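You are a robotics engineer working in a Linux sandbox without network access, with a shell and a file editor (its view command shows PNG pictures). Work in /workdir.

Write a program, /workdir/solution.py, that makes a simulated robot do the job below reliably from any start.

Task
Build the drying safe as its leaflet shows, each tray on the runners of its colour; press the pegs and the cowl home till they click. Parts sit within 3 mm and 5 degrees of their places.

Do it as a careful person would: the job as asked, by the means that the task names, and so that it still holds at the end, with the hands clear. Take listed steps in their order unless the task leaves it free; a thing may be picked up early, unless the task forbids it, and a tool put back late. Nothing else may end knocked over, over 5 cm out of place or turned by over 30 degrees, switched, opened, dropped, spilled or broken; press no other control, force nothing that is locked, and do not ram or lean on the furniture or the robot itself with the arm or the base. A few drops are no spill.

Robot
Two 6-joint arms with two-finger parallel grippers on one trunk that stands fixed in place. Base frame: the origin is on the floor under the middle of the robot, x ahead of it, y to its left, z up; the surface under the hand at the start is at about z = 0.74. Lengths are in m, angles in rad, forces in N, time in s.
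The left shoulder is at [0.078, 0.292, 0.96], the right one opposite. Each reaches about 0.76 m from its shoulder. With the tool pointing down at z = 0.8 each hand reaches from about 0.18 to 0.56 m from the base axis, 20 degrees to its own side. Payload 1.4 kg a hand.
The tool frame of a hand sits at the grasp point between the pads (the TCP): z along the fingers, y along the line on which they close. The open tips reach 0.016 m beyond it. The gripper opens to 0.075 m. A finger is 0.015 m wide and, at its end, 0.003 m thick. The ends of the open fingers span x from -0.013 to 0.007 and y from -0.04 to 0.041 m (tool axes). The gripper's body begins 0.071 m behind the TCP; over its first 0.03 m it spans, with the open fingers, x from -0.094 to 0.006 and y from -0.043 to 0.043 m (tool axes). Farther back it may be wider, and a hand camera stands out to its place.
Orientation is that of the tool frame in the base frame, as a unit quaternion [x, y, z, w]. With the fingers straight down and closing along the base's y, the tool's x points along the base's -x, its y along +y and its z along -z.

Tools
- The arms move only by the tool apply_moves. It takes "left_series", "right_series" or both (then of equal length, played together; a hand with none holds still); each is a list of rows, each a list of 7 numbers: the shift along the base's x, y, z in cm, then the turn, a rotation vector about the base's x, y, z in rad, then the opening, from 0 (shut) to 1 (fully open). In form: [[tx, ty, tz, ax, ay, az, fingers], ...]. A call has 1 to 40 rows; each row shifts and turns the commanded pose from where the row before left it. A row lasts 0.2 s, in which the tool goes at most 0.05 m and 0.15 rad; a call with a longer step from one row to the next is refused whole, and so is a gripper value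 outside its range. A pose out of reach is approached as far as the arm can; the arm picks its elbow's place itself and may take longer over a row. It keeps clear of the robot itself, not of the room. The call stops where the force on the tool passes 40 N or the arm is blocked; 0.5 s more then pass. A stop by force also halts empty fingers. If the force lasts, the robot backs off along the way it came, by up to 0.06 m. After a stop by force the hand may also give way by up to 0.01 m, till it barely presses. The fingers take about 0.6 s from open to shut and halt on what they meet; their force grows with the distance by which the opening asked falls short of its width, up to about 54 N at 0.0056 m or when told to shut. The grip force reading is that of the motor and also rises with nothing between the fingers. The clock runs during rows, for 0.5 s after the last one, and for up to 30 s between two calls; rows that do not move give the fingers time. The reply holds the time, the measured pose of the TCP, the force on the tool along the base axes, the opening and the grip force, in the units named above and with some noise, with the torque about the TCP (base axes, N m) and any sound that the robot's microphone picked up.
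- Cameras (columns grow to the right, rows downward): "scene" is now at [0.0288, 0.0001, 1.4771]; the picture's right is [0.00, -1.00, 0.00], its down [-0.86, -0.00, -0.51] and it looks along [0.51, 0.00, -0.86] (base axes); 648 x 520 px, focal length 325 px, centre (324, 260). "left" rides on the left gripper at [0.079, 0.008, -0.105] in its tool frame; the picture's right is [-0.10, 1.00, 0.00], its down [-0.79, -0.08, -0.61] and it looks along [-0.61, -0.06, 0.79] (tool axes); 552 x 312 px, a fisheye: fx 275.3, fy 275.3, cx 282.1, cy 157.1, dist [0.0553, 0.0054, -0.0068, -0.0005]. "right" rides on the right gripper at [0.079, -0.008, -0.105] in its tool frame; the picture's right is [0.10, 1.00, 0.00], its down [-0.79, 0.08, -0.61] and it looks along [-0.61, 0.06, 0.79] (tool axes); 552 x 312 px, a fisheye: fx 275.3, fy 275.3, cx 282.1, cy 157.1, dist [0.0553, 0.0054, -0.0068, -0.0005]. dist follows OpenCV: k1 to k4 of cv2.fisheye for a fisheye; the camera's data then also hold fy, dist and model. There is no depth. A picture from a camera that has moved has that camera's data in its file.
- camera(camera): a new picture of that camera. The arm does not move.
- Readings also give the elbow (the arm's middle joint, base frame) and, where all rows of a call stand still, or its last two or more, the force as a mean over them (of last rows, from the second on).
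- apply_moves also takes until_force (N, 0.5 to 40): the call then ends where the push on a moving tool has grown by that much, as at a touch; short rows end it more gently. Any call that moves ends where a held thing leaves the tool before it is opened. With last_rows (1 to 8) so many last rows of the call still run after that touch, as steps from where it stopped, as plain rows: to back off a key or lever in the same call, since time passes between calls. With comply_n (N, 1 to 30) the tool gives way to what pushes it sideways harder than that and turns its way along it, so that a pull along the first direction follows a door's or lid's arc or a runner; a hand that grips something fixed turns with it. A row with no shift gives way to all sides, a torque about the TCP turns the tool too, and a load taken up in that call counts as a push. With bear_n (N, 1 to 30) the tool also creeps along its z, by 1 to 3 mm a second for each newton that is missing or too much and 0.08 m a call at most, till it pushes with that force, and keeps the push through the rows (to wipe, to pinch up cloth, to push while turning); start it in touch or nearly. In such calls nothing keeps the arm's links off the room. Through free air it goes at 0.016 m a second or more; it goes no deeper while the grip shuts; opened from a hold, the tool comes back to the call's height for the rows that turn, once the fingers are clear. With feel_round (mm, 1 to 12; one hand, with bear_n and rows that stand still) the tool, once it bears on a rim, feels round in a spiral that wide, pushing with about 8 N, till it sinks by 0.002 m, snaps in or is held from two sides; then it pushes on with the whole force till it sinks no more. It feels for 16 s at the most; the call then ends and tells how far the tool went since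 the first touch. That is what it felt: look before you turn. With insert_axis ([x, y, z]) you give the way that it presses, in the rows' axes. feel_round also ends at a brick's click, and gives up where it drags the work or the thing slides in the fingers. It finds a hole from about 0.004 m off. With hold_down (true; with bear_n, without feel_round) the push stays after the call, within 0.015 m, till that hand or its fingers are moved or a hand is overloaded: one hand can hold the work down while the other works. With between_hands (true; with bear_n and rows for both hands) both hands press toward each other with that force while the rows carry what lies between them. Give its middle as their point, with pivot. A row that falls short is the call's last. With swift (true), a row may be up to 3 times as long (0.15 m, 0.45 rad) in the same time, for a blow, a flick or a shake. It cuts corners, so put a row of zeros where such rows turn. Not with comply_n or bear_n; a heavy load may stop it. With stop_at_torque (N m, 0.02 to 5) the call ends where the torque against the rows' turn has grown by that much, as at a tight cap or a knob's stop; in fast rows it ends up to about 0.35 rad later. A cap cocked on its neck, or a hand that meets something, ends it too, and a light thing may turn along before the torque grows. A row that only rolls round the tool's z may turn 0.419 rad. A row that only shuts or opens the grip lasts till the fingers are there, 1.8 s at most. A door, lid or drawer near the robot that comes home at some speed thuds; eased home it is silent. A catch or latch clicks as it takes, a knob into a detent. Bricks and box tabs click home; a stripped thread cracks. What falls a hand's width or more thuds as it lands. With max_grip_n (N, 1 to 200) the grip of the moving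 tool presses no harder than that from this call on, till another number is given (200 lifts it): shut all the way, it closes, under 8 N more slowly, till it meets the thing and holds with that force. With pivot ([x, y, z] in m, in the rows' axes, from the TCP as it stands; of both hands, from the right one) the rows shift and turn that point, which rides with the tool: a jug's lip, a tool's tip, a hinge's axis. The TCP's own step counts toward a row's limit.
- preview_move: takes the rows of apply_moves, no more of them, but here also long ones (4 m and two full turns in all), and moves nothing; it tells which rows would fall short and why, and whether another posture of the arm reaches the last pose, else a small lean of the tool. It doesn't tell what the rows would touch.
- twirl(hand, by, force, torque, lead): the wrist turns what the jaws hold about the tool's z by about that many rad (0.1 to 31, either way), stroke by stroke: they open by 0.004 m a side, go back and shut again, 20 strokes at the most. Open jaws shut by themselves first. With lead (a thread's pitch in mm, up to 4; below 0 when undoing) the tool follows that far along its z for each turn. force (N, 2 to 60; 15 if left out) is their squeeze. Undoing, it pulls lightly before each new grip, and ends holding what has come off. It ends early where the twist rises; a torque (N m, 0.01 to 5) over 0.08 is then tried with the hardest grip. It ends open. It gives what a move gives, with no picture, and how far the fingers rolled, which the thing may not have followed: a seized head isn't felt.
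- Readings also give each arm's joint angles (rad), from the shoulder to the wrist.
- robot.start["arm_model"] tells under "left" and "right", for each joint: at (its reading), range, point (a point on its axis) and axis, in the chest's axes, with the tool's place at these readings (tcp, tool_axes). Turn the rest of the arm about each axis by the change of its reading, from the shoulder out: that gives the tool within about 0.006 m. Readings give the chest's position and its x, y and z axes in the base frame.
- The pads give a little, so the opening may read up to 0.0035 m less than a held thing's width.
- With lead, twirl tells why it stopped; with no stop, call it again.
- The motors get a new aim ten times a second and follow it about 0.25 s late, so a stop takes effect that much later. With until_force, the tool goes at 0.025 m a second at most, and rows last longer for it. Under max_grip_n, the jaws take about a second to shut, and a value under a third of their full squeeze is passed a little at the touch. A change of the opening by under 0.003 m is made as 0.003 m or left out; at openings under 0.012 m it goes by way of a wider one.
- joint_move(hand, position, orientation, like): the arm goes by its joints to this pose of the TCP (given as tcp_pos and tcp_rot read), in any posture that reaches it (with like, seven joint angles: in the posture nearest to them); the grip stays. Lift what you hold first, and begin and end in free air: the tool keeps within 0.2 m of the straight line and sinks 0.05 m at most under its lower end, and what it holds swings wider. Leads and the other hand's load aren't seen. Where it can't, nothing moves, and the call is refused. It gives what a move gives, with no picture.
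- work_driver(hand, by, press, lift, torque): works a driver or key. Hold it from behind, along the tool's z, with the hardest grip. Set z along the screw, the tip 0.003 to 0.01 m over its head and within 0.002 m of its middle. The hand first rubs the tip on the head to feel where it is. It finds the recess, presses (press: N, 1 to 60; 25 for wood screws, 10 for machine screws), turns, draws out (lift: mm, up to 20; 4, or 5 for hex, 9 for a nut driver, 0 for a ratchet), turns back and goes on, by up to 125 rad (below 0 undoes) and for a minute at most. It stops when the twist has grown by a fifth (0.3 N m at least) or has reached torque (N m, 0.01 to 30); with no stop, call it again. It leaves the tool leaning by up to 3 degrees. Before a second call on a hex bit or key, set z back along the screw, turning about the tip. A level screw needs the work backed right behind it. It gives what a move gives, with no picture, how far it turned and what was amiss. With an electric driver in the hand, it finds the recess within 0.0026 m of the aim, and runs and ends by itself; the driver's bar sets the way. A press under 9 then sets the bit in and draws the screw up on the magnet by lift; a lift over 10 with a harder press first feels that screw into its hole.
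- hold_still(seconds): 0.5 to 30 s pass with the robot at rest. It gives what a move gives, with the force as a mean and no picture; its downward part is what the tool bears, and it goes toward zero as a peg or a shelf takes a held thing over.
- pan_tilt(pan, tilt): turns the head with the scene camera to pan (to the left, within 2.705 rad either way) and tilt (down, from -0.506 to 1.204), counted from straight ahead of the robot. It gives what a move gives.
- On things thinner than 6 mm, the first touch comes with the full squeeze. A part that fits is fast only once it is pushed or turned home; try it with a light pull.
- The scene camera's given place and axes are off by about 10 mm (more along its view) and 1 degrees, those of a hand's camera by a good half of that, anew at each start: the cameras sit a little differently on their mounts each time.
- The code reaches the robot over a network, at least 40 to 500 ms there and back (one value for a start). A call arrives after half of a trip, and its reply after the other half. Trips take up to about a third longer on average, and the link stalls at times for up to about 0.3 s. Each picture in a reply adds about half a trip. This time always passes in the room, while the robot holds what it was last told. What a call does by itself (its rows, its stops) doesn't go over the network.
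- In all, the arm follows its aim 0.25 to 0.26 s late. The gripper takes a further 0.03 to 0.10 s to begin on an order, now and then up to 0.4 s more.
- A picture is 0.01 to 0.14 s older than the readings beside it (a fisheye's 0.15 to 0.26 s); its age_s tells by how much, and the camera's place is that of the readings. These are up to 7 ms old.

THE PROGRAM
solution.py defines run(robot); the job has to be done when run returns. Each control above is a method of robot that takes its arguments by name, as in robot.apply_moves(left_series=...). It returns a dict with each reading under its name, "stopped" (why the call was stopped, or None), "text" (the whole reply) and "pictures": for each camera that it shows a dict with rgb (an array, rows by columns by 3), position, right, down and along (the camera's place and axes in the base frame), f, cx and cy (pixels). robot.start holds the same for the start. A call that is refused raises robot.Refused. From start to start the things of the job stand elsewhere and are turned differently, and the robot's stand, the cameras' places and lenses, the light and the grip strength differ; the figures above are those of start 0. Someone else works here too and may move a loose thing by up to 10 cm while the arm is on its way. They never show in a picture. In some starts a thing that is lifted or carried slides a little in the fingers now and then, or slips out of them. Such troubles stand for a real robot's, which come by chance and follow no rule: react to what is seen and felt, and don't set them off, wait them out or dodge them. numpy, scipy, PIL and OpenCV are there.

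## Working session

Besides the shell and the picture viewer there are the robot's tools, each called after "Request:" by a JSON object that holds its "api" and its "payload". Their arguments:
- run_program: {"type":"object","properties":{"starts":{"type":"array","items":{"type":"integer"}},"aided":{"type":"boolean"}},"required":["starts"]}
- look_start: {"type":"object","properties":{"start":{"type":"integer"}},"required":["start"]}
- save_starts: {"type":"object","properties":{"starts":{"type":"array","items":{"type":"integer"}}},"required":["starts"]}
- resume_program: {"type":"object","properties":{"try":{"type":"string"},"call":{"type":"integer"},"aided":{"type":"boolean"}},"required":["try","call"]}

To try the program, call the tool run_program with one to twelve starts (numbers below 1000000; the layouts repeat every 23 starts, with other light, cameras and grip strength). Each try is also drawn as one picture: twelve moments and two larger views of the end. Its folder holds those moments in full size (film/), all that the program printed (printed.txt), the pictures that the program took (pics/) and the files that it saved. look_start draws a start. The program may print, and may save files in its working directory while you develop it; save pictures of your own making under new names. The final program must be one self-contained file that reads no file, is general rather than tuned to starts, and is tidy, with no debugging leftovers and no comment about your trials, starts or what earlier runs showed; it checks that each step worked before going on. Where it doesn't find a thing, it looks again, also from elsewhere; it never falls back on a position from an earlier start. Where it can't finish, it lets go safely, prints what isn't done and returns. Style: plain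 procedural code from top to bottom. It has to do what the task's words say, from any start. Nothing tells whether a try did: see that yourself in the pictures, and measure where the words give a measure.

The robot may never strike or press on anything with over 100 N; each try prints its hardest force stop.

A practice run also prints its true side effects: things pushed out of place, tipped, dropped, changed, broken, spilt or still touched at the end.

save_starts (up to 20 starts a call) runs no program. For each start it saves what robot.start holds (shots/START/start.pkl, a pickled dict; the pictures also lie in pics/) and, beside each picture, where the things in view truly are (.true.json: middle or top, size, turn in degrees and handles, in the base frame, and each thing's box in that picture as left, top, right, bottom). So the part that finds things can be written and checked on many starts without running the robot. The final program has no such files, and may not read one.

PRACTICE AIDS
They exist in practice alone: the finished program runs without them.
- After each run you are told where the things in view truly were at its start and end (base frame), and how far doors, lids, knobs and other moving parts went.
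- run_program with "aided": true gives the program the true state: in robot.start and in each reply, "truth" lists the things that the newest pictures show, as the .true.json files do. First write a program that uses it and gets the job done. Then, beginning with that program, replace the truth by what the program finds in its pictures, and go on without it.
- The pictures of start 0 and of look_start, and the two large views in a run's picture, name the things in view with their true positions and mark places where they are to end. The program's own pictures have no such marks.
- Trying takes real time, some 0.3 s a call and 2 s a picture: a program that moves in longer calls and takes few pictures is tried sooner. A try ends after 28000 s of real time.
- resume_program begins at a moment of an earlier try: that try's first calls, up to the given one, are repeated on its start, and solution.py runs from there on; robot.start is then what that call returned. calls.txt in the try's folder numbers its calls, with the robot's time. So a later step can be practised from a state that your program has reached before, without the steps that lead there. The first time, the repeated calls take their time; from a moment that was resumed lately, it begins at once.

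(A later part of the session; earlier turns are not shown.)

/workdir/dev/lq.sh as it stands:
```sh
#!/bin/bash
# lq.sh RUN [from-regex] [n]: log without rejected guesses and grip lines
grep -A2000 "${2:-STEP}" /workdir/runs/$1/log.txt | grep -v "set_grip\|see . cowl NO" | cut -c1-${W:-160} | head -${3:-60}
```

Request:
{"api": "resume_program", "payload": {"try": "runs/031_start56", "call": 465}}

```text
start 56: the program ran to its end; ended at 1119 s after 127 calls; force stops 0; side effects: none; picture: runs/033_start56/film.png
truly, at the start (base frame, m): mesh screen middle [0.542, -0.244, 0.799], turned 3.0 degrees; mesh screen middle [0.543, -0.28, 0.799], turned 3.0 degrees; mesh screen middle [0.545, -0.316, 0.799], turned 3.0 degrees; mesh screen middle [0.547, -0.352, 0.799], turned 3.0 degrees; root drying tray middle [0.519, 0.132, 0.751], turned -113.0 degrees; leaf drying tray middle [0.356, 0.305, 0.751], turned -77.0 degrees; flower drying tray middle [0.344, 0.022, 0.751], turned -97.0 degrees; safe roof middle [0.358, -0.239, 0.757], turned -89.0 degrees; roof peg middle [0.502, 0.307, 0.76], turned -116.0 degrees; roof peg middle [0.481, 0.264, 0.76], turned -116.0 degrees; vent cowl middle [0.644, 0.213, 0.755], turned -114.0 degrees; hopper lid middle [0.412, 0.515, 0.749], turned -90.0 degrees; mill crank middle [0.347, 0.613, 0.753], turned -82.0 degrees; ring burr middle [0.462, 0.595, 0.748], turned -90.0 degrees; spacer ring middle [0.512, 0.505, 0.744], turned -90.0 degrees; peg block middle [0.491, 0.285, 0.751], turned -116.0 degrees
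truly, at the end (base frame, m): mesh screen middle [0.527, 0.016, 0.803], turned 0.0 degrees; mesh screen middle [0.593, -0.051, 0.803], turned 90.0 degrees; mesh screen middle [0.526, -0.116, 0.803], turned 0.0 degrees; mesh screen middle [0.462, -0.05, 0.803], turned 90.0 degrees; root drying tray middle [0.528, -0.05, 0.775], turned -90.0 degrees; leaf drying tray middle [0.528, -0.051, 0.805], turned -90.0 degrees; flower drying tray middle [0.528, -0.05, 0.835], turned -90.0 degrees; safe roof middle [0.528, -0.05, 0.871], turned -90.0 degrees; roof peg middle [0.46, -0.118, 0.86], turned -144.0 degrees; roof peg middle [0.595, 0.017, 0.86], turned -126.0 degrees; vent cowl middle [0.436, 0.16, 0.76], turned -48.0 degrees; hopper lid middle [0.412, 0.515, 0.749], turned -90.0 degrees; peg block middle [0.491, 0.284, 0.751], turned -116.0 degrees; screen stand middle [0.544, -0.298, 0.758], turned -87.0 degrees; spacer ring middle [0.512, 0.505, 0.744], turned -90.0 degrees; mill crank middle [0.347, 0.613, 0.753], turned -82.0 degrees
Not done: ['cowl']
```

```bash
cd /workdir && sed -i 's/see . cowl NO q0\\.\[0-3\]/see . cowl NO/' dev/lq.sh && dev/lq.sh 033_start56 STEP 100
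```

```text
[465|0]  #### STEP cowl real 4s cpu 1s
[465|0]  find cowl
[466|786]    move l  [586. 200. 828.] by [ 274.  -173.5 -179.3] err [-1.5 -0.7 -3.5  0.1  0.3 -0.2] F [-2.3  0.3  0. ] op64.2
[467|786]    recognise cowl
[467|786]      spot left cowl [(0.68, 606.0, 252.0, 0), (0.53, 576.0, 249.0, 0), (0.47, 669.0, 114.0, 0)]
[467|786]      see l cowl OK q0.51 e5.3 chi37 [11.2  1.5 -6.1 13.2  1.   0. ] sd [ 0.6  0.2  1.2  0.5  0.5 33.5]
[467|786]      see l cowl OK q0.51 e5.5 chi42 [-10.4 -10.9  -2.7  -4.3  11.1   0. ] sd [ 0.9  0.5  0.9  0.4  0.5 33.6]
[467|786]      see l cowl OK q0.53 e5.9 chi3 [  4.3 -11.   -5.2   1.9  -0.7   0. ] sd [ 0.1  0.8  1.1  0.5  0.4 33.7]
[467|786]      see l cowl OK q0.51 e5.3 chi41 [ 7.9 12.4  3.1 -4.  10.6  0. ] sd [ 0.8  0.3  0.9  0.4  0.5 33.7]
[467|786]    =recognise True
[468|795]    move l  [546. 267. 835.] by [-38.5  68.1  11.3] err [ 0.2 -1.3  1.1  0.1 -0.   0.1] F [1.4 0.2 0.5] op64.2
[469|795]    recognise cowl
[469|795]      spot left cowl [(0.69, 608.0, 242.0, 0), (0.67, 590.0, 266.0, 0), (0.47, 617.0, 140.0, 0)]
[469|795]      see l cowl OK q0.53 e5.9 chi3 [ 0.8  1.3  0.8 -0.2 -0.5  0. ] sd [ 0.7  0.5  1.5  0.6  0.6 33.7]
[469|795]      see l cowl OK q0.53 e5.8 chi32 [  0.8 -15.8  -5.9  -6.8  10.4   0. ] sd [ 0.2  1.   1.5  0.7  0.5 33.7]
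[469|795]      see l cowl OK q0.53 e5.9 chi4 [14.3 -3.7 -6.6  1.5 -1.2  0. ] sd [ 0.8  0.4  1.6  0.6  0.6 33.7]
[469|795]      see l cowl OK q0.53 e5.9 chi51 [ -3.8 -10.5   2.3  15.9   2.2   0. ] sd [ 0.6  0.6  1.4  0.6  0.7 33.7]
[469|795]      see l cowl OK q0.53 e5.8 chi3 [-12.9  -3.6   5.9   1.6  -1.3   0. ] sd [ 0.6  0.4  1.5  0.6  0.6 33.7]
[469|795]    =recognise True
[469|795]  =find True
[469|795]  turn_up cowl
[469|795]    plan_turn left axis [0.38, -0.26, -0.89] at [589.7 254.5 767.2] ('tool z', [0.56, -0.38, -0.73], 'to', array([435.9, 174.9, 768.8]), 'tilt', 139)
[469|795]    take left cowl
[470|811]      move l  [591. 251. 813.] by [ 45.  -14.5 -23.2] err [-3.3  0.  -1.3  0.3  0.4 -0.1] F [-1.2  0.4  1.1] op64.2
[471|811]      see l cowl OK q0.50 e5.1 chi2 [ 1.1 -0.4 -1.3 -0.3  0.2  0. ] sd [ 0.7  0.3  0.9  0.4  0.4 33.5]
[472|813]      move l  [590. 252. 791.] by [  2.6   0.4 -21.3] err [ 1.9 -0.4  2.5 -0.2 -0.4 -0. ] F [-0.1 -0.4  1.3] op64.2
[473|814]      move l  [590. 252. 791.] by [-1.9  0.4 -2.4] err [-0.2 -0.8 -0.5  0.1  0.1 -0.1] F [ 0.7 -0.8 -0.2] op64.2
[474|814]      see l cowl OK q0.47 e4.6 chi4 [ 0.1 -0.7 -0.9  0.6  0.1  0. ] sd [ 0.7  0.3  0.7  0.4  0.4 33.6]
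[475|816]      move l  [589. 251. 769.] by [ -0.5   0.5 -21.2] err [-0.1  0.3  1.6 -0.  -0.1  0. ] F [ 0.3 -0.1  0.3] op64.2
[476|818]      move l  [589. 251. 769.] by [ 0.1 -0.3 -1.7] err [-0.7 -0.1 -0.4  0.   0.   0. ] F [-1.1  0.1  0.8] op64.2
[477|818]      see l cowl OK q0.44 e3.9 chi17 [-0.6  0.7  1.7  0.3  1.3  0. ] sd [ 0.8  0.4  0.6  0.4  0.4 33.6]
[478|819]      move l  [590. 251. 768.] by [ 1.6 -0.  -0.7] err [-1.3 -0.5 -1.2  0.3  0.1 -0. ] F [-1.3 -0.3  1.5] op64.2
[479|821]      move l  [590. 251. 768.] by [1.3 0.5 1.2] err [ 0.9  0.5  0.7 -0.  -0.1 -0.1] F [-1.   0.8  0.9] op64.2
[479|821]      grasp left cowl
[481|825]        move l  [592. 251. 805.] by [ 0.1 -0.2 36.2] err [-0.2 -0.7 -1.7  0.   0.2 -0. ] F [-0.1  0.1  0.3] op39.6
[482|825]        see l cowl OK q0.57 e5.4 chi1 [-0.4  0.3  0.5  1.1  1.3  0. ] sd [ 0.8  0.4  0.6  0.4  0.3 28.6]
[482|825]      =grasp True
[482|825]    =take True
[482|825]    set_down left cowl
[483|832]      move l  [430. 167. 795.] by [-162.   -83.3   -7.8] err [ 1.9  0.6 -3.  -0.4 -0.3  0.2] F [-0.2 -0.1 -0.7] op39.6
[483|832]      align
[484|833]        move l  [430. 168. 789.] by [-1.6 -0.5 -2.8] err [-0.1 -0.5 -0.7 -0.3 -0.   0.1] F [ 1.1  0.  -0.4] op39.6
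[485|833]        see l cowl OK q0.49 e3.9 chi68 [ 2.4 -0.8 -2.5  0.1 -1.9  0. ] sd [ 0.8  0.4  0.6  0.4  0.4 28.4]
[485|833]        =observe True cowl [ 435.8  174.5  798.1   12.7 -142.8   31.5] sd [2.23, 2.32, 1.6, 0.41, 0.38, 1.05]
[485|833]      =align True [-0.3 -0.1  0.7  0.6 -0.   0. ] 0.7
[486|836]      move l  [430. 168. 757.] by [  0.    0.5 -31.5] err [-2.1  0.1  1.2 -0.2  0.3 -0. ] F [-1.2  0.2 -0.3] op39.6
[486|836]      let_go left cowl
[488|840]        move l  [428. 168. 794.] by [ 0.1 -0.1 36.1] err [-0.1  0.3  1.5 -0.1  0.   0. ] F [ 1.1  0.  -0.5] op49.6
[488|840]  find cowl
[489|845]    move l  [380. 171. 838.] by [-48.1   2.9  42.5] err [ 0.8 -0.8  3.3  0.1 -0.1  0.1] F [ 0.9  0.4 -0.8] op49.6
[490|845]    recognise cowl
[490|845]      spot left cowl [(0.66, 436.0, 169.0, 0), (0.47, 403.0, 172.0, 0), (0.47, 538.0, 172.0, 0)]
[490|845]      see l cowl OK q0.55 e6.6 chi6 [ 7.6  1.7  2.1  3.3 -3.4  0. ] sd [ 1.8  0.1  0.5  0.4  0.4 35. ]
[490|845]      see l cowl OK q0.55 e6.6 chi19 [ 3.1  5.3  0.3 -8.3  0.3  0. ] sd [ 1.   1.4  0.8  0.4  0.4 35.3]
[490|845]      see l cowl OK q0.55 e6.6 chi12 [-22.4   2.6 -10.5   3.2  -3.4   0. ] sd [ 1.6  0.1  0.6  0.4  0.4 35. ]
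[490|845]      see l cowl OK q0.55 e6.5 chi26 [-15.2 -23.4  -5.   -8.6   0.5   0. ] sd [ 0.9  1.2  0.8  0.4  0.4 35.1]
[490|845]    =recognise True
[490|845]  =find True
[490|845]  turn_up cowl
[490|845]    plan_turn left axis [-0.35, -0.29, -0.89] at [431.4 174.5 767.3] ('tool z', [0.54, 0.45, -0.71], 'to', array([438.9, 177.5, 758.7]), 'tilt', 83)
[490|845]    take left cowl
[492|864]      move l  [418. 156. 808.] by [ 37.5 -14.7 -33. ] err [-1.8  0.3 -2.  -0.2  0.5 -0.4] F [-0.6  1.4 -1.1] op63.6
[493|864]      see l cowl OK q0.62 e6.3 chi11 [ 2.6 -2.2  0.1  0.4 -1.4  0. ] sd [ 1.1  0.8  0.2  0.3  0.3 29. ]
[494|866]      move l  [417. 154. 785.] by [  0.9  -1.7 -21.2] err [ 0.6 -0.5  0.2 -0.3 -0.2  0.3] F [-0.8  1.4  0.7] op63.6
[495|866]      see l cowl OK q0.54 e5.3 chi5 [ 0.8 -0.9  0.3 -0.5 -0.6  0. ] sd [ 1.   0.7  0.3  0.3  0.3 30.2]
[496|868]      move l  [417. 154. 763.] by [ -1.    0.1 -22.6] err [ 0.1  0.2 -0.3 -0.3 -0.1 -0.1] F [ 0.5  0.2 -0.4] op63.6
[497|868]      see l cowl OK q0.56 e5.8 chi4 [ 0.1 -0.   0.2 -0.1 -0.7  0. ] sd [ 0.9  0.6  0.5  0.3  0.3 31. ]
[498|869]      move l  [417. 154. 762.] by [ 0.  -0.2 -0.1] err [-0.1  0.5 -0.3 -0.1 -0.   0.1] F [-0.1  1.2  0. ] op63.6
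[498|869]      grasp left cowl
[500|873]        move l  [417. 155. 798.] by [ 0.2  0.  36.2] err [-0.5  1.2 -1.2  0.3  0.5  0.1] F [ 0.5 -0.2 -1.2] op39.6
[501|873]        see l cowl OK q0.66 e6.1 chi0 [ 0.5 -0.2  0.   0.1  0.3  0. ] sd [ 0.9  0.7  0.5  0.2  0.3 26.3]
[501|873]      =grasp True
[501|873]    =take True
[501|873]    set_down left cowl
[502|880]      move l  [429. 164. 801.] by [11.8  8.6  4.3] err [-1.   1.7 -2.8  0.6  0.2 -0.2] F [-1.1 -0.9 -0.2] op39.6
[502|880]      align
[503|881]        move l  [429. 165. 795.] by [ 1.1 -1.5 -3.5] err [ 1.   1.6 -0.4  0.2 -0.3 -0.1] F [-1.7  0.2 -0.5] op39.6
[504|883]        move l  [429. 165. 795.] by [-1.  -1.6  0.4] err [-3.  -0.2 -1.3  0.   0.4 -0.3] F [-1.  -0.3 -0.3] op39.6
[505|884]        move l  [429. 165. 795.] by [2.9 0.2 1.3] err [ 0.1  0.4 -0.   0.   0.1  0.1] F [-1.8  0.2  0.2] op39.6
[506|884]        see l cowl OK q0.54 e4.3 chi0 [ 0.4 -0.4  0.2 -0.1 -0.   0. ] sd [ 0.9  0.7  0.5  0.3  0.3 26.2]
[506|884]        =observe True cowl [439.  177.9 788.9   0.1 -89.   64.7] sd [1.72, 1.94, 2.37, 0.38, 0.37, 1.0]
[506|884]      =align True [ 0.3  0.1 -0.3  0.1 -0.1 -0.1] 0.9
[507|887]      move l  [429. 165. 763.] by [ -0.1  -0.3 -32.2] err [ 0.5 -0.5  3.8 -0.3  0.1 -0. ] F [3.  0.6 3.1] op39.6
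[507|887]      let_go left cowl
[509|891]        move l  [429. 164. 800.] by [ 0.  -0.1 36.1] err [-0.5 -0.2 -0.1 -0.   0.1  0.1] F [ 0.6 -0.5 -0.3] op49.6
[509|891]  find cowl
[510|896]    move l  [382. 171. 837.] by [-46.7   7.4  36.7] err [ 1.5 -0.8  2.4 -0.2 -0.   0.2] F [ 1.6 -1.1  0.3] op49.6
[511|896]    recognise cowl
[511|896]      spot left cowl [(0.79, 454.0, 159.0, 0), (0.5, 430.0, 177.0, 0), (0.47, 535.0, 174.0, 0)]
[511|896]      see l cowl OK q0.61 e6.9 chi21 [-4.3 -6.3 -1.1  2.6 -1.   0. ] sd [ 1.6  0.4  0.9  0.4  0.4 31.6]
[511|896]      see l cowl OK q0.61 e6.9 chi11 [11.6 10.9 13.1  8.2 -9.5  0. ] sd [ 1.6  0.2  1.3  0.4  0.4 31.6]
[511|896]      see l cowl OK q0.61 e6.9 chi15 [  5.1  13.5   5.1 -16.    6.2   0. ] sd [ 1.5  1.2  0.6  0.4  0.4 31.5]
[511|896]      see l cowl OK q0.45 e3.9 chi26 [ -9.  -17.6   7.9 -20.4   8.3   0. ] sd [ 1.5  1.   0.7  0.5  0.5 31.7]
[511|896]    =recognise True
[511|896]  =find True
[511|896]  turn_up cowl
[511|896]    plan_turn left axis [-0.73, -0.67, 0.14] at [439.7 176.4 759.6] ('tool z', [0.53, 0.49, -0.69], 'to', array([430. , 170. , 740.3]), 'tilt', 0)
[511|896]    take left cowl
[513|912]      move l  [414. 146. 813.] by [ 30.9 -24.5 -27.3] err [-3.8 -0.2 -2.6 -0.  -0.   0.1] F [-0.4  0.2  1.1] op63.6
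[514|912]      see l cowl OK q0.66 e7.7 chi5 [-1.8 -2.7 -0.6  0.4 -0.1  0. ] sd [ 1.1  1.   0.6  0.3  0.3 31.3]
```

```bash
cd /workdir && dev/lq.sh 033_start56 '^\[514' 300 | grep -v "see l cowl OK.*" | cut -c1-150 | head -70;  dev/lq.sh 033_start56 '^\[514' 30 | grep "see l"
```

```text
[515|914]      move l  [417. 144. 790.] by [  7.2  -1.6 -19.8] err [-0.9 -3.7  0.1 -0.2 -0.4 -0.3] F [-0.3  0.2 -0.2] op63.6
[516|916]      move l  [417. 144. 790.] by [ 0.8  3.8 -0.1] err [-0.2  0.6  0.7  0.1  0.   0.1] F [-0.2 -1.1 -0.5] op63.6
[518|917]      move l  [418. 145. 768.] by [  1.    0.4 -22.5] err [ 0.9  0.   4.1 -0.2 -0.5  0. ] F [-2.1  0.5  3.5] op63.4
[519|919]      move l  [418. 145. 768.] by [-1.1 -0.  -4.1] err [ 0.5 -1.   4.5  0.4 -0.1  0.2] F [-1.6  2.5  6. ] op63.2
[520|920]      move l  [418. 145. 768.] by [-0.5  1.  -4.5] err [ 0.8 -0.2  4.6  0.5 -0.4  0.2] F [-2.2  0.7  8.2] op63.2
[521|922]      move l  [418. 145. 768.] by [-0.8  0.2 -4.7] err [ 0.8 -0.1  4.6  0.5 -0.7  0.2] F [-3.9  0.5  9.5] op63.2
[522|923]      move l  [418. 145. 768.] by [-0.9  0.1 -4.6] err [ 0.8 -0.1  4.8  0.4 -0.7  0.2] F [-2.9  0.2  8.1] op63.2
[523|924]      move l  [418. 145. 768.] by [-0.8  0.1 -4.8] err [ 0.7 -0.1  4.5  0.5 -0.8  0.2] F [-4.   1.4 10.6] op63.2
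[524|926]      move l  [419. 145. 809.] by [ 0.2  0.1 36.2] err [-1.1  1.5 -7.3  0.4  0.4 -0. ] F [ 0.5 -1.1 -1.4] op63.6
[524|926]    =take False
[524|926]  find cowl
[525|934]    move l  [388. 166. 837.] by [-30.3  19.8  35. ] err [ 2.5 -0.4  0.3 -0.2 -0.2 -0.7] F [ 0.6 -0.4  0.7] op63.6
[526|934]    recognise cowl
[526|934]      spot left cowl [(0.82, 453.0, 165.0, 0), (0.48, 429.0, 183.0, 0), (0.48, 531.0, 189.0, 0)]
[526|934]    =recognise True
[526|934]  =find True
[526|934]  turn_up cowl
[526|934]    plan_turn left axis [-0.73, -0.67, 0.14] at [440.9 176.9 759.3] ('tool z', [0.53, 0.49, -0.69], 'to', array([430. , 170. , 740.3]), 'tilt
[526|934]    take left cowl
[527|948]      move l  [418. 145. 813.] by [ 27.9 -21.4 -24. ] err [-3.7  2.1 -5.7 -0.1  0.7  0.5] F [0.4 1.  1.5] op63.6
[529|950]      move l  [418. 144. 790.] by [  3.3  -2.8 -17.4] err [ 0.8 -1.9  0.7 -1.  -0.5  0.3] F [-0.8  0.4  0.8] op63.6
[531|952]      move l  [418. 144. 768.] by [ -1.    1.9 -22.7] err [ 1.4 -1.   4.  -0.4 -0.4 -0.1] F [-1.2  0.5  3.9] op63.6
[532|953]      move l  [418. 144. 768.] by [-1.4  1.2 -4. ] err [ 1.5 -1.2  3.7 -0.3 -0.3 -0.1] F [-1.9  1.1  6.1] op63.6
[533|955]      move l  [418. 144. 768.] by [-1.5  1.3 -3.7] err [ 1.5 -1.2  3.7 -0.3 -0.3 -0.1] F [-2.   1.6  7.8] op63.6
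[534|956]      move l  [418. 144. 768.] by [-1.5  1.2 -3.7] err [ 1.5 -1.2  3.7 -0.4 -0.3 -0. ] F [-1.3  1.   6.7] op63.6
[535|957]      move l  [418. 144. 768.] by [-1.5  1.2 -3.7] err [ 1.3 -1.5  3.6 -0.2 -0.3 -0.1] F [-2.2  1.9  6.9] op63.4
[536|959]      move l  [418. 144. 768.] by [-1.3  1.5 -3.6] err [ 1.4 -0.7  3.5 -0.2 -0.3  0.1] F [-3.9  2.2  8.5] op63.2
[537|961]      move l  [419. 143. 808.] by [ 0.2  0.1 36.2] err [-2.6  2.7 -6.2  0.6  0.5  0. ] F [ 1.3 -0.9 -1.9] op63.6
[537|961]    =take False
[537|961]  find cowl
[538|968]    move l  [388. 167. 838.] by [-28.3  20.7  36.1] err [ 2.5  0.4  0.4 -0.1  0.1 -0.3] F [0.5 0.2 0.1] op63.6
[539|968]    recognise cowl
[539|968]      spot left cowl [(0.83, 453.0, 165.0, 0), (0.49, 423.0, 171.0, 0), (0.48, 531.0, 189.0, 0)]
[539|968]    =recognise True
[539|968]  =find True
[539|968]  turn_up cowl
[539|968]    plan_turn left axis [-0.73, -0.67, 0.14] at [440.9 176.9 759.4] ('tool z', [0.53, 0.49, -0.69], 'to', array([430. , 170. , 740.3]), 'tilt
[539|968]    take left cowl
[540|985]      move l  [418. 144. 813.] by [ 27.3 -23.  -25. ] err [-1.1  1.6 -4.4 -0.   0.1  0.4] F [0.3 0.6 0.3] op63.6
[542|987]      move l  [418. 144. 790.] by [  0.7  -1.7 -18.6] err [ 1.9 -1.5  1.3 -0.8 -0.6  0. ] F [0.5 0.4 0.1] op63.6
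[543|988]      move l  [418. 144. 790.] by [-2.   1.6 -1.3] err [-1.1  0.8 -0.4 -0.   0.2  0. ] F [ 0.1 -0.4  0.5] op63.6
[545|990]      move l  [417. 144. 768.] by [  0.9  -1.2 -21.7] err [-1.4  0.8  4.6  0.3 -0.1  0.1] F [-1.7  1.9  4.6] op63.4
[546|992]      move l  [417. 144. 768.] by [ 1.4 -0.7 -4.7] err [ 0.8  0.7  4.4  0.3 -0.   0.2] F [-3.6  2.6  7.6] op63.2
[547|993]      move l  [417. 144. 768.] by [-0.8 -0.7 -4.5] err [ 0.  -0.6  4.3  0.3 -0.1  0.1] F [-2.6  1.7  8. ] op63.2
[548|994]      move l  [417. 144. 768.] by [-0.   0.7 -4.3] err [ 0.3  0.4  4.5  0.3 -0.4  0.2] F [-2.7  1.3  8.8] op63.2
[549|996]      move l  [417. 144. 768.] by [-0.3 -0.4 -4.5] err [-0.  -0.1  4.7  0.4 -0.5  0.2] F [-2.5  0.8  9.9] op63.2
[550|997]      move l  [417. 144. 768.] by [ 0.   0.1 -4.7] err [ 0.2  0.4  4.6  0.4 -0.4  0.2] F [-3.9  1.5 10.4] op63.2
[551|999]      move l  [418. 145. 809.] by [ 0.2  0.1 36.2] err [-2.   1.4 -8.4  0.4  0.3 -0.1] F [-0.8 -1.3 -0.4] op63.6
[551|999]    =take False
[551|999]  find cowl
[552|1007]    move l  [388. 167. 838.] by [-27.5  21.   37.4] err [ 2.  -1.9  1.8 -0.5 -0.  -0.6] F [ 0.7 -0.2  0.7] op63.6
[553|1007]    recognise cowl
[553|1007]      spot left cowl [(0.77, 453.0, 162.0, 0), (0.53, 429.0, 180.0, 0), (0.48, 537.0, 186.0, 0)]
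[553|1007]    =recognise True
[553|1007]  =find True
[553|1007]  turn_up cowl
[553|1007]    plan_turn left axis [-0.73, -0.67, 0.14] at [440.9 176.9 759.5] ('tool z', [0.53, 0.49, -0.69], 'to', array([430. , 170. , 740.3]), 'til
[553|1007]    take left cowl
[554|1024]      move l  [418. 145. 813.] by [ 27.5 -20.5 -26.3] err [-1.2  1.6 -6.6 -0.2  0.3  0.4] F [0.2 0.3 0.3] op63.6
[556|1026]      move l  [418. 144. 790.] by [  1.   -2.4 -16.6] err [ 0.4 -0.8  0.5 -0.7 -0.2  0.1] F [ 0.1 -0.1  0.3] op63.6
[558|1028]      move l  [418. 144. 768.] by [ -0.6   0.8 -22.5] err [-0.2 -0.2  4.2 -0.  -0.2 -0. ] F [-2.6  2.1  2.4] op63.4
[559|1029]      move l  [418. 144. 768.] by [ 0.2  0.3 -4.2] err [ 0.2  0.5  4.2  0.  -0.1  0.1] F [-2.9  3.5  6.5] op63.2
[560|1030]      move l  [418. 144. 768.] by [-0.2 -0.5 -4.2] err [-0.1 -0.4  4.6  0.5 -0.1 -0. ] F [-3.2  2.8  9.6] op63.2
[561|1032]      move l  [418. 144. 768.] by [ 0.1  0.4 -4.6] err [ 0.3  0.9  4.2  0.5 -0.1  0.2] F [-3.9  2.1  8.7] op63.2
[562|1033]      move l  [418. 144. 768.] by [-0.3 -0.9 -4.2] err [ 0.1 -0.2  4.6  0.4 -0.4 -0. ] F [-3.2  1.2  9.6] op63.2
[563|1034]      move l  [418. 144. 768.] by [-0.1  0.2 -4.6] err [ 0.6  0.9  4.5  0.5 -0.3  0.1] F [-3.7  3.1  9.4] op63.2
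[564|1036]      move l  [418. 145. 809.] by [ 0.2  0.2 36.2] err [-1.   1.6 -8.4  0.3  0.1  0. ] F [ 0.  -1.1  0. ] op63.6
[564|1036]    =take False
[564|1036]  find cowl
[565|1044]    move l  [388. 167. 838.] by [-29.   20.3  37.4] err [ 1.6 -1.4  0.8 -0.8 -0.1 -0.7] F [-0.3 -0.3 -0.4] op63.6
[514|912]      see l cowl OK q0.66 e7.7 chi5 [-1.8 -2.7 -0.6  0.4 -0.1  0. ] sd [ 1.1  1.   0.6  0.3  0.3 31.3]
[517|916]      see l cowl OK q0.65 e7.4 chi9 [ 0.4  0.1 -1.5  0.4 -0.2  0. ] sd [ 1.   0.9  0.6  0.3  0.3 31.2]
[526|934]      see l cowl OK q0.60 e6.6 chi3 [ 0.7 -0.2 -1.5  0.3 -0.3  0. ] sd [ 1.6  0.4  0.9  0.4  0.4 31.5]
[526|934]      see l cowl OK q0.60 e6.6 chi12 [ 13.   11.1  14.5   7.8 -10.2   0. ] sd [ 1.6  0.2  1.2  0.4  0.4 31.5]
[526|934]      see l cowl OK q0.60 e6.6 chi15 [  6.4  14.8   5.6 -15.5   6.5   0. ] sd [ 1.5  1.1  0.6  0.4  0.4 31.6]
[526|934]      see l cowl OK q0.60 e6.6 chi9 [ -7.9  -7.1   2.7   7.8 -10.2   0. ] sd [ 1.4  0.2  1.1  0.4  0.4 31.5]
[526|934]      see l cowl OK q0.60 e6.6 chi15 [ -5.2 -12.5   9.2 -15.5   6.4   0. ] sd [ 1.4  0.9  0.6  0.4  0.4 31.6]
[528|948]      see l cowl OK q0.67 e7.9 chi2 [-0.4 -1.2  1.2 -0.   0.   0. ] sd [ 1.1  1.   0.6  0.3  0.3 31.2]
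[530|950]      see l cowl OK q0.64 e7.3 chi0 [ 0.2 -0.4  0.2 -0.1 -0.   0. ] sd [ 0.9  0.9  0.6  0.3  0.3 31.2]
```

```bash
cd /workdir; wc -l src/*.py; cat dev/build.py
```

```text
  123 src/a_geometry.py
  211 src/c_edges.py
  120 src/d_parts.py
  113 src/e_belief.py
  349 src/f_arm.py
  296 src/g_seeing.py
  533 src/h_job.py
 1745 total
"""build.py final | dev [stop=TITLE] [resume=runs/.../ck_x.pkl] [extra=file]"""
import sys,glob,pickle
o=dict(a.split('=',1) for a in sys.argv[2:])
s=''.join(open(f).read() for f in sorted(glob.glob('/workdir/src/*.py')))
if sys.argv[1]=='dev':
    r=open(o['resume'],'rb').read() if 'resume' in o else None
    if r: print('resume at call',pickle.loads(r)[1])
    s+=f"\nSTOP = {o.get('stop')!r}\nRESUME = {r!r}\n"
    s+=open('/workdir/dev/hooks.py').read()
    if 'extra' in o: s+=open(o['extra']).read()
compile(s,'solution.py','exec'); open('/workdir/solution.py','w').write(s)
```

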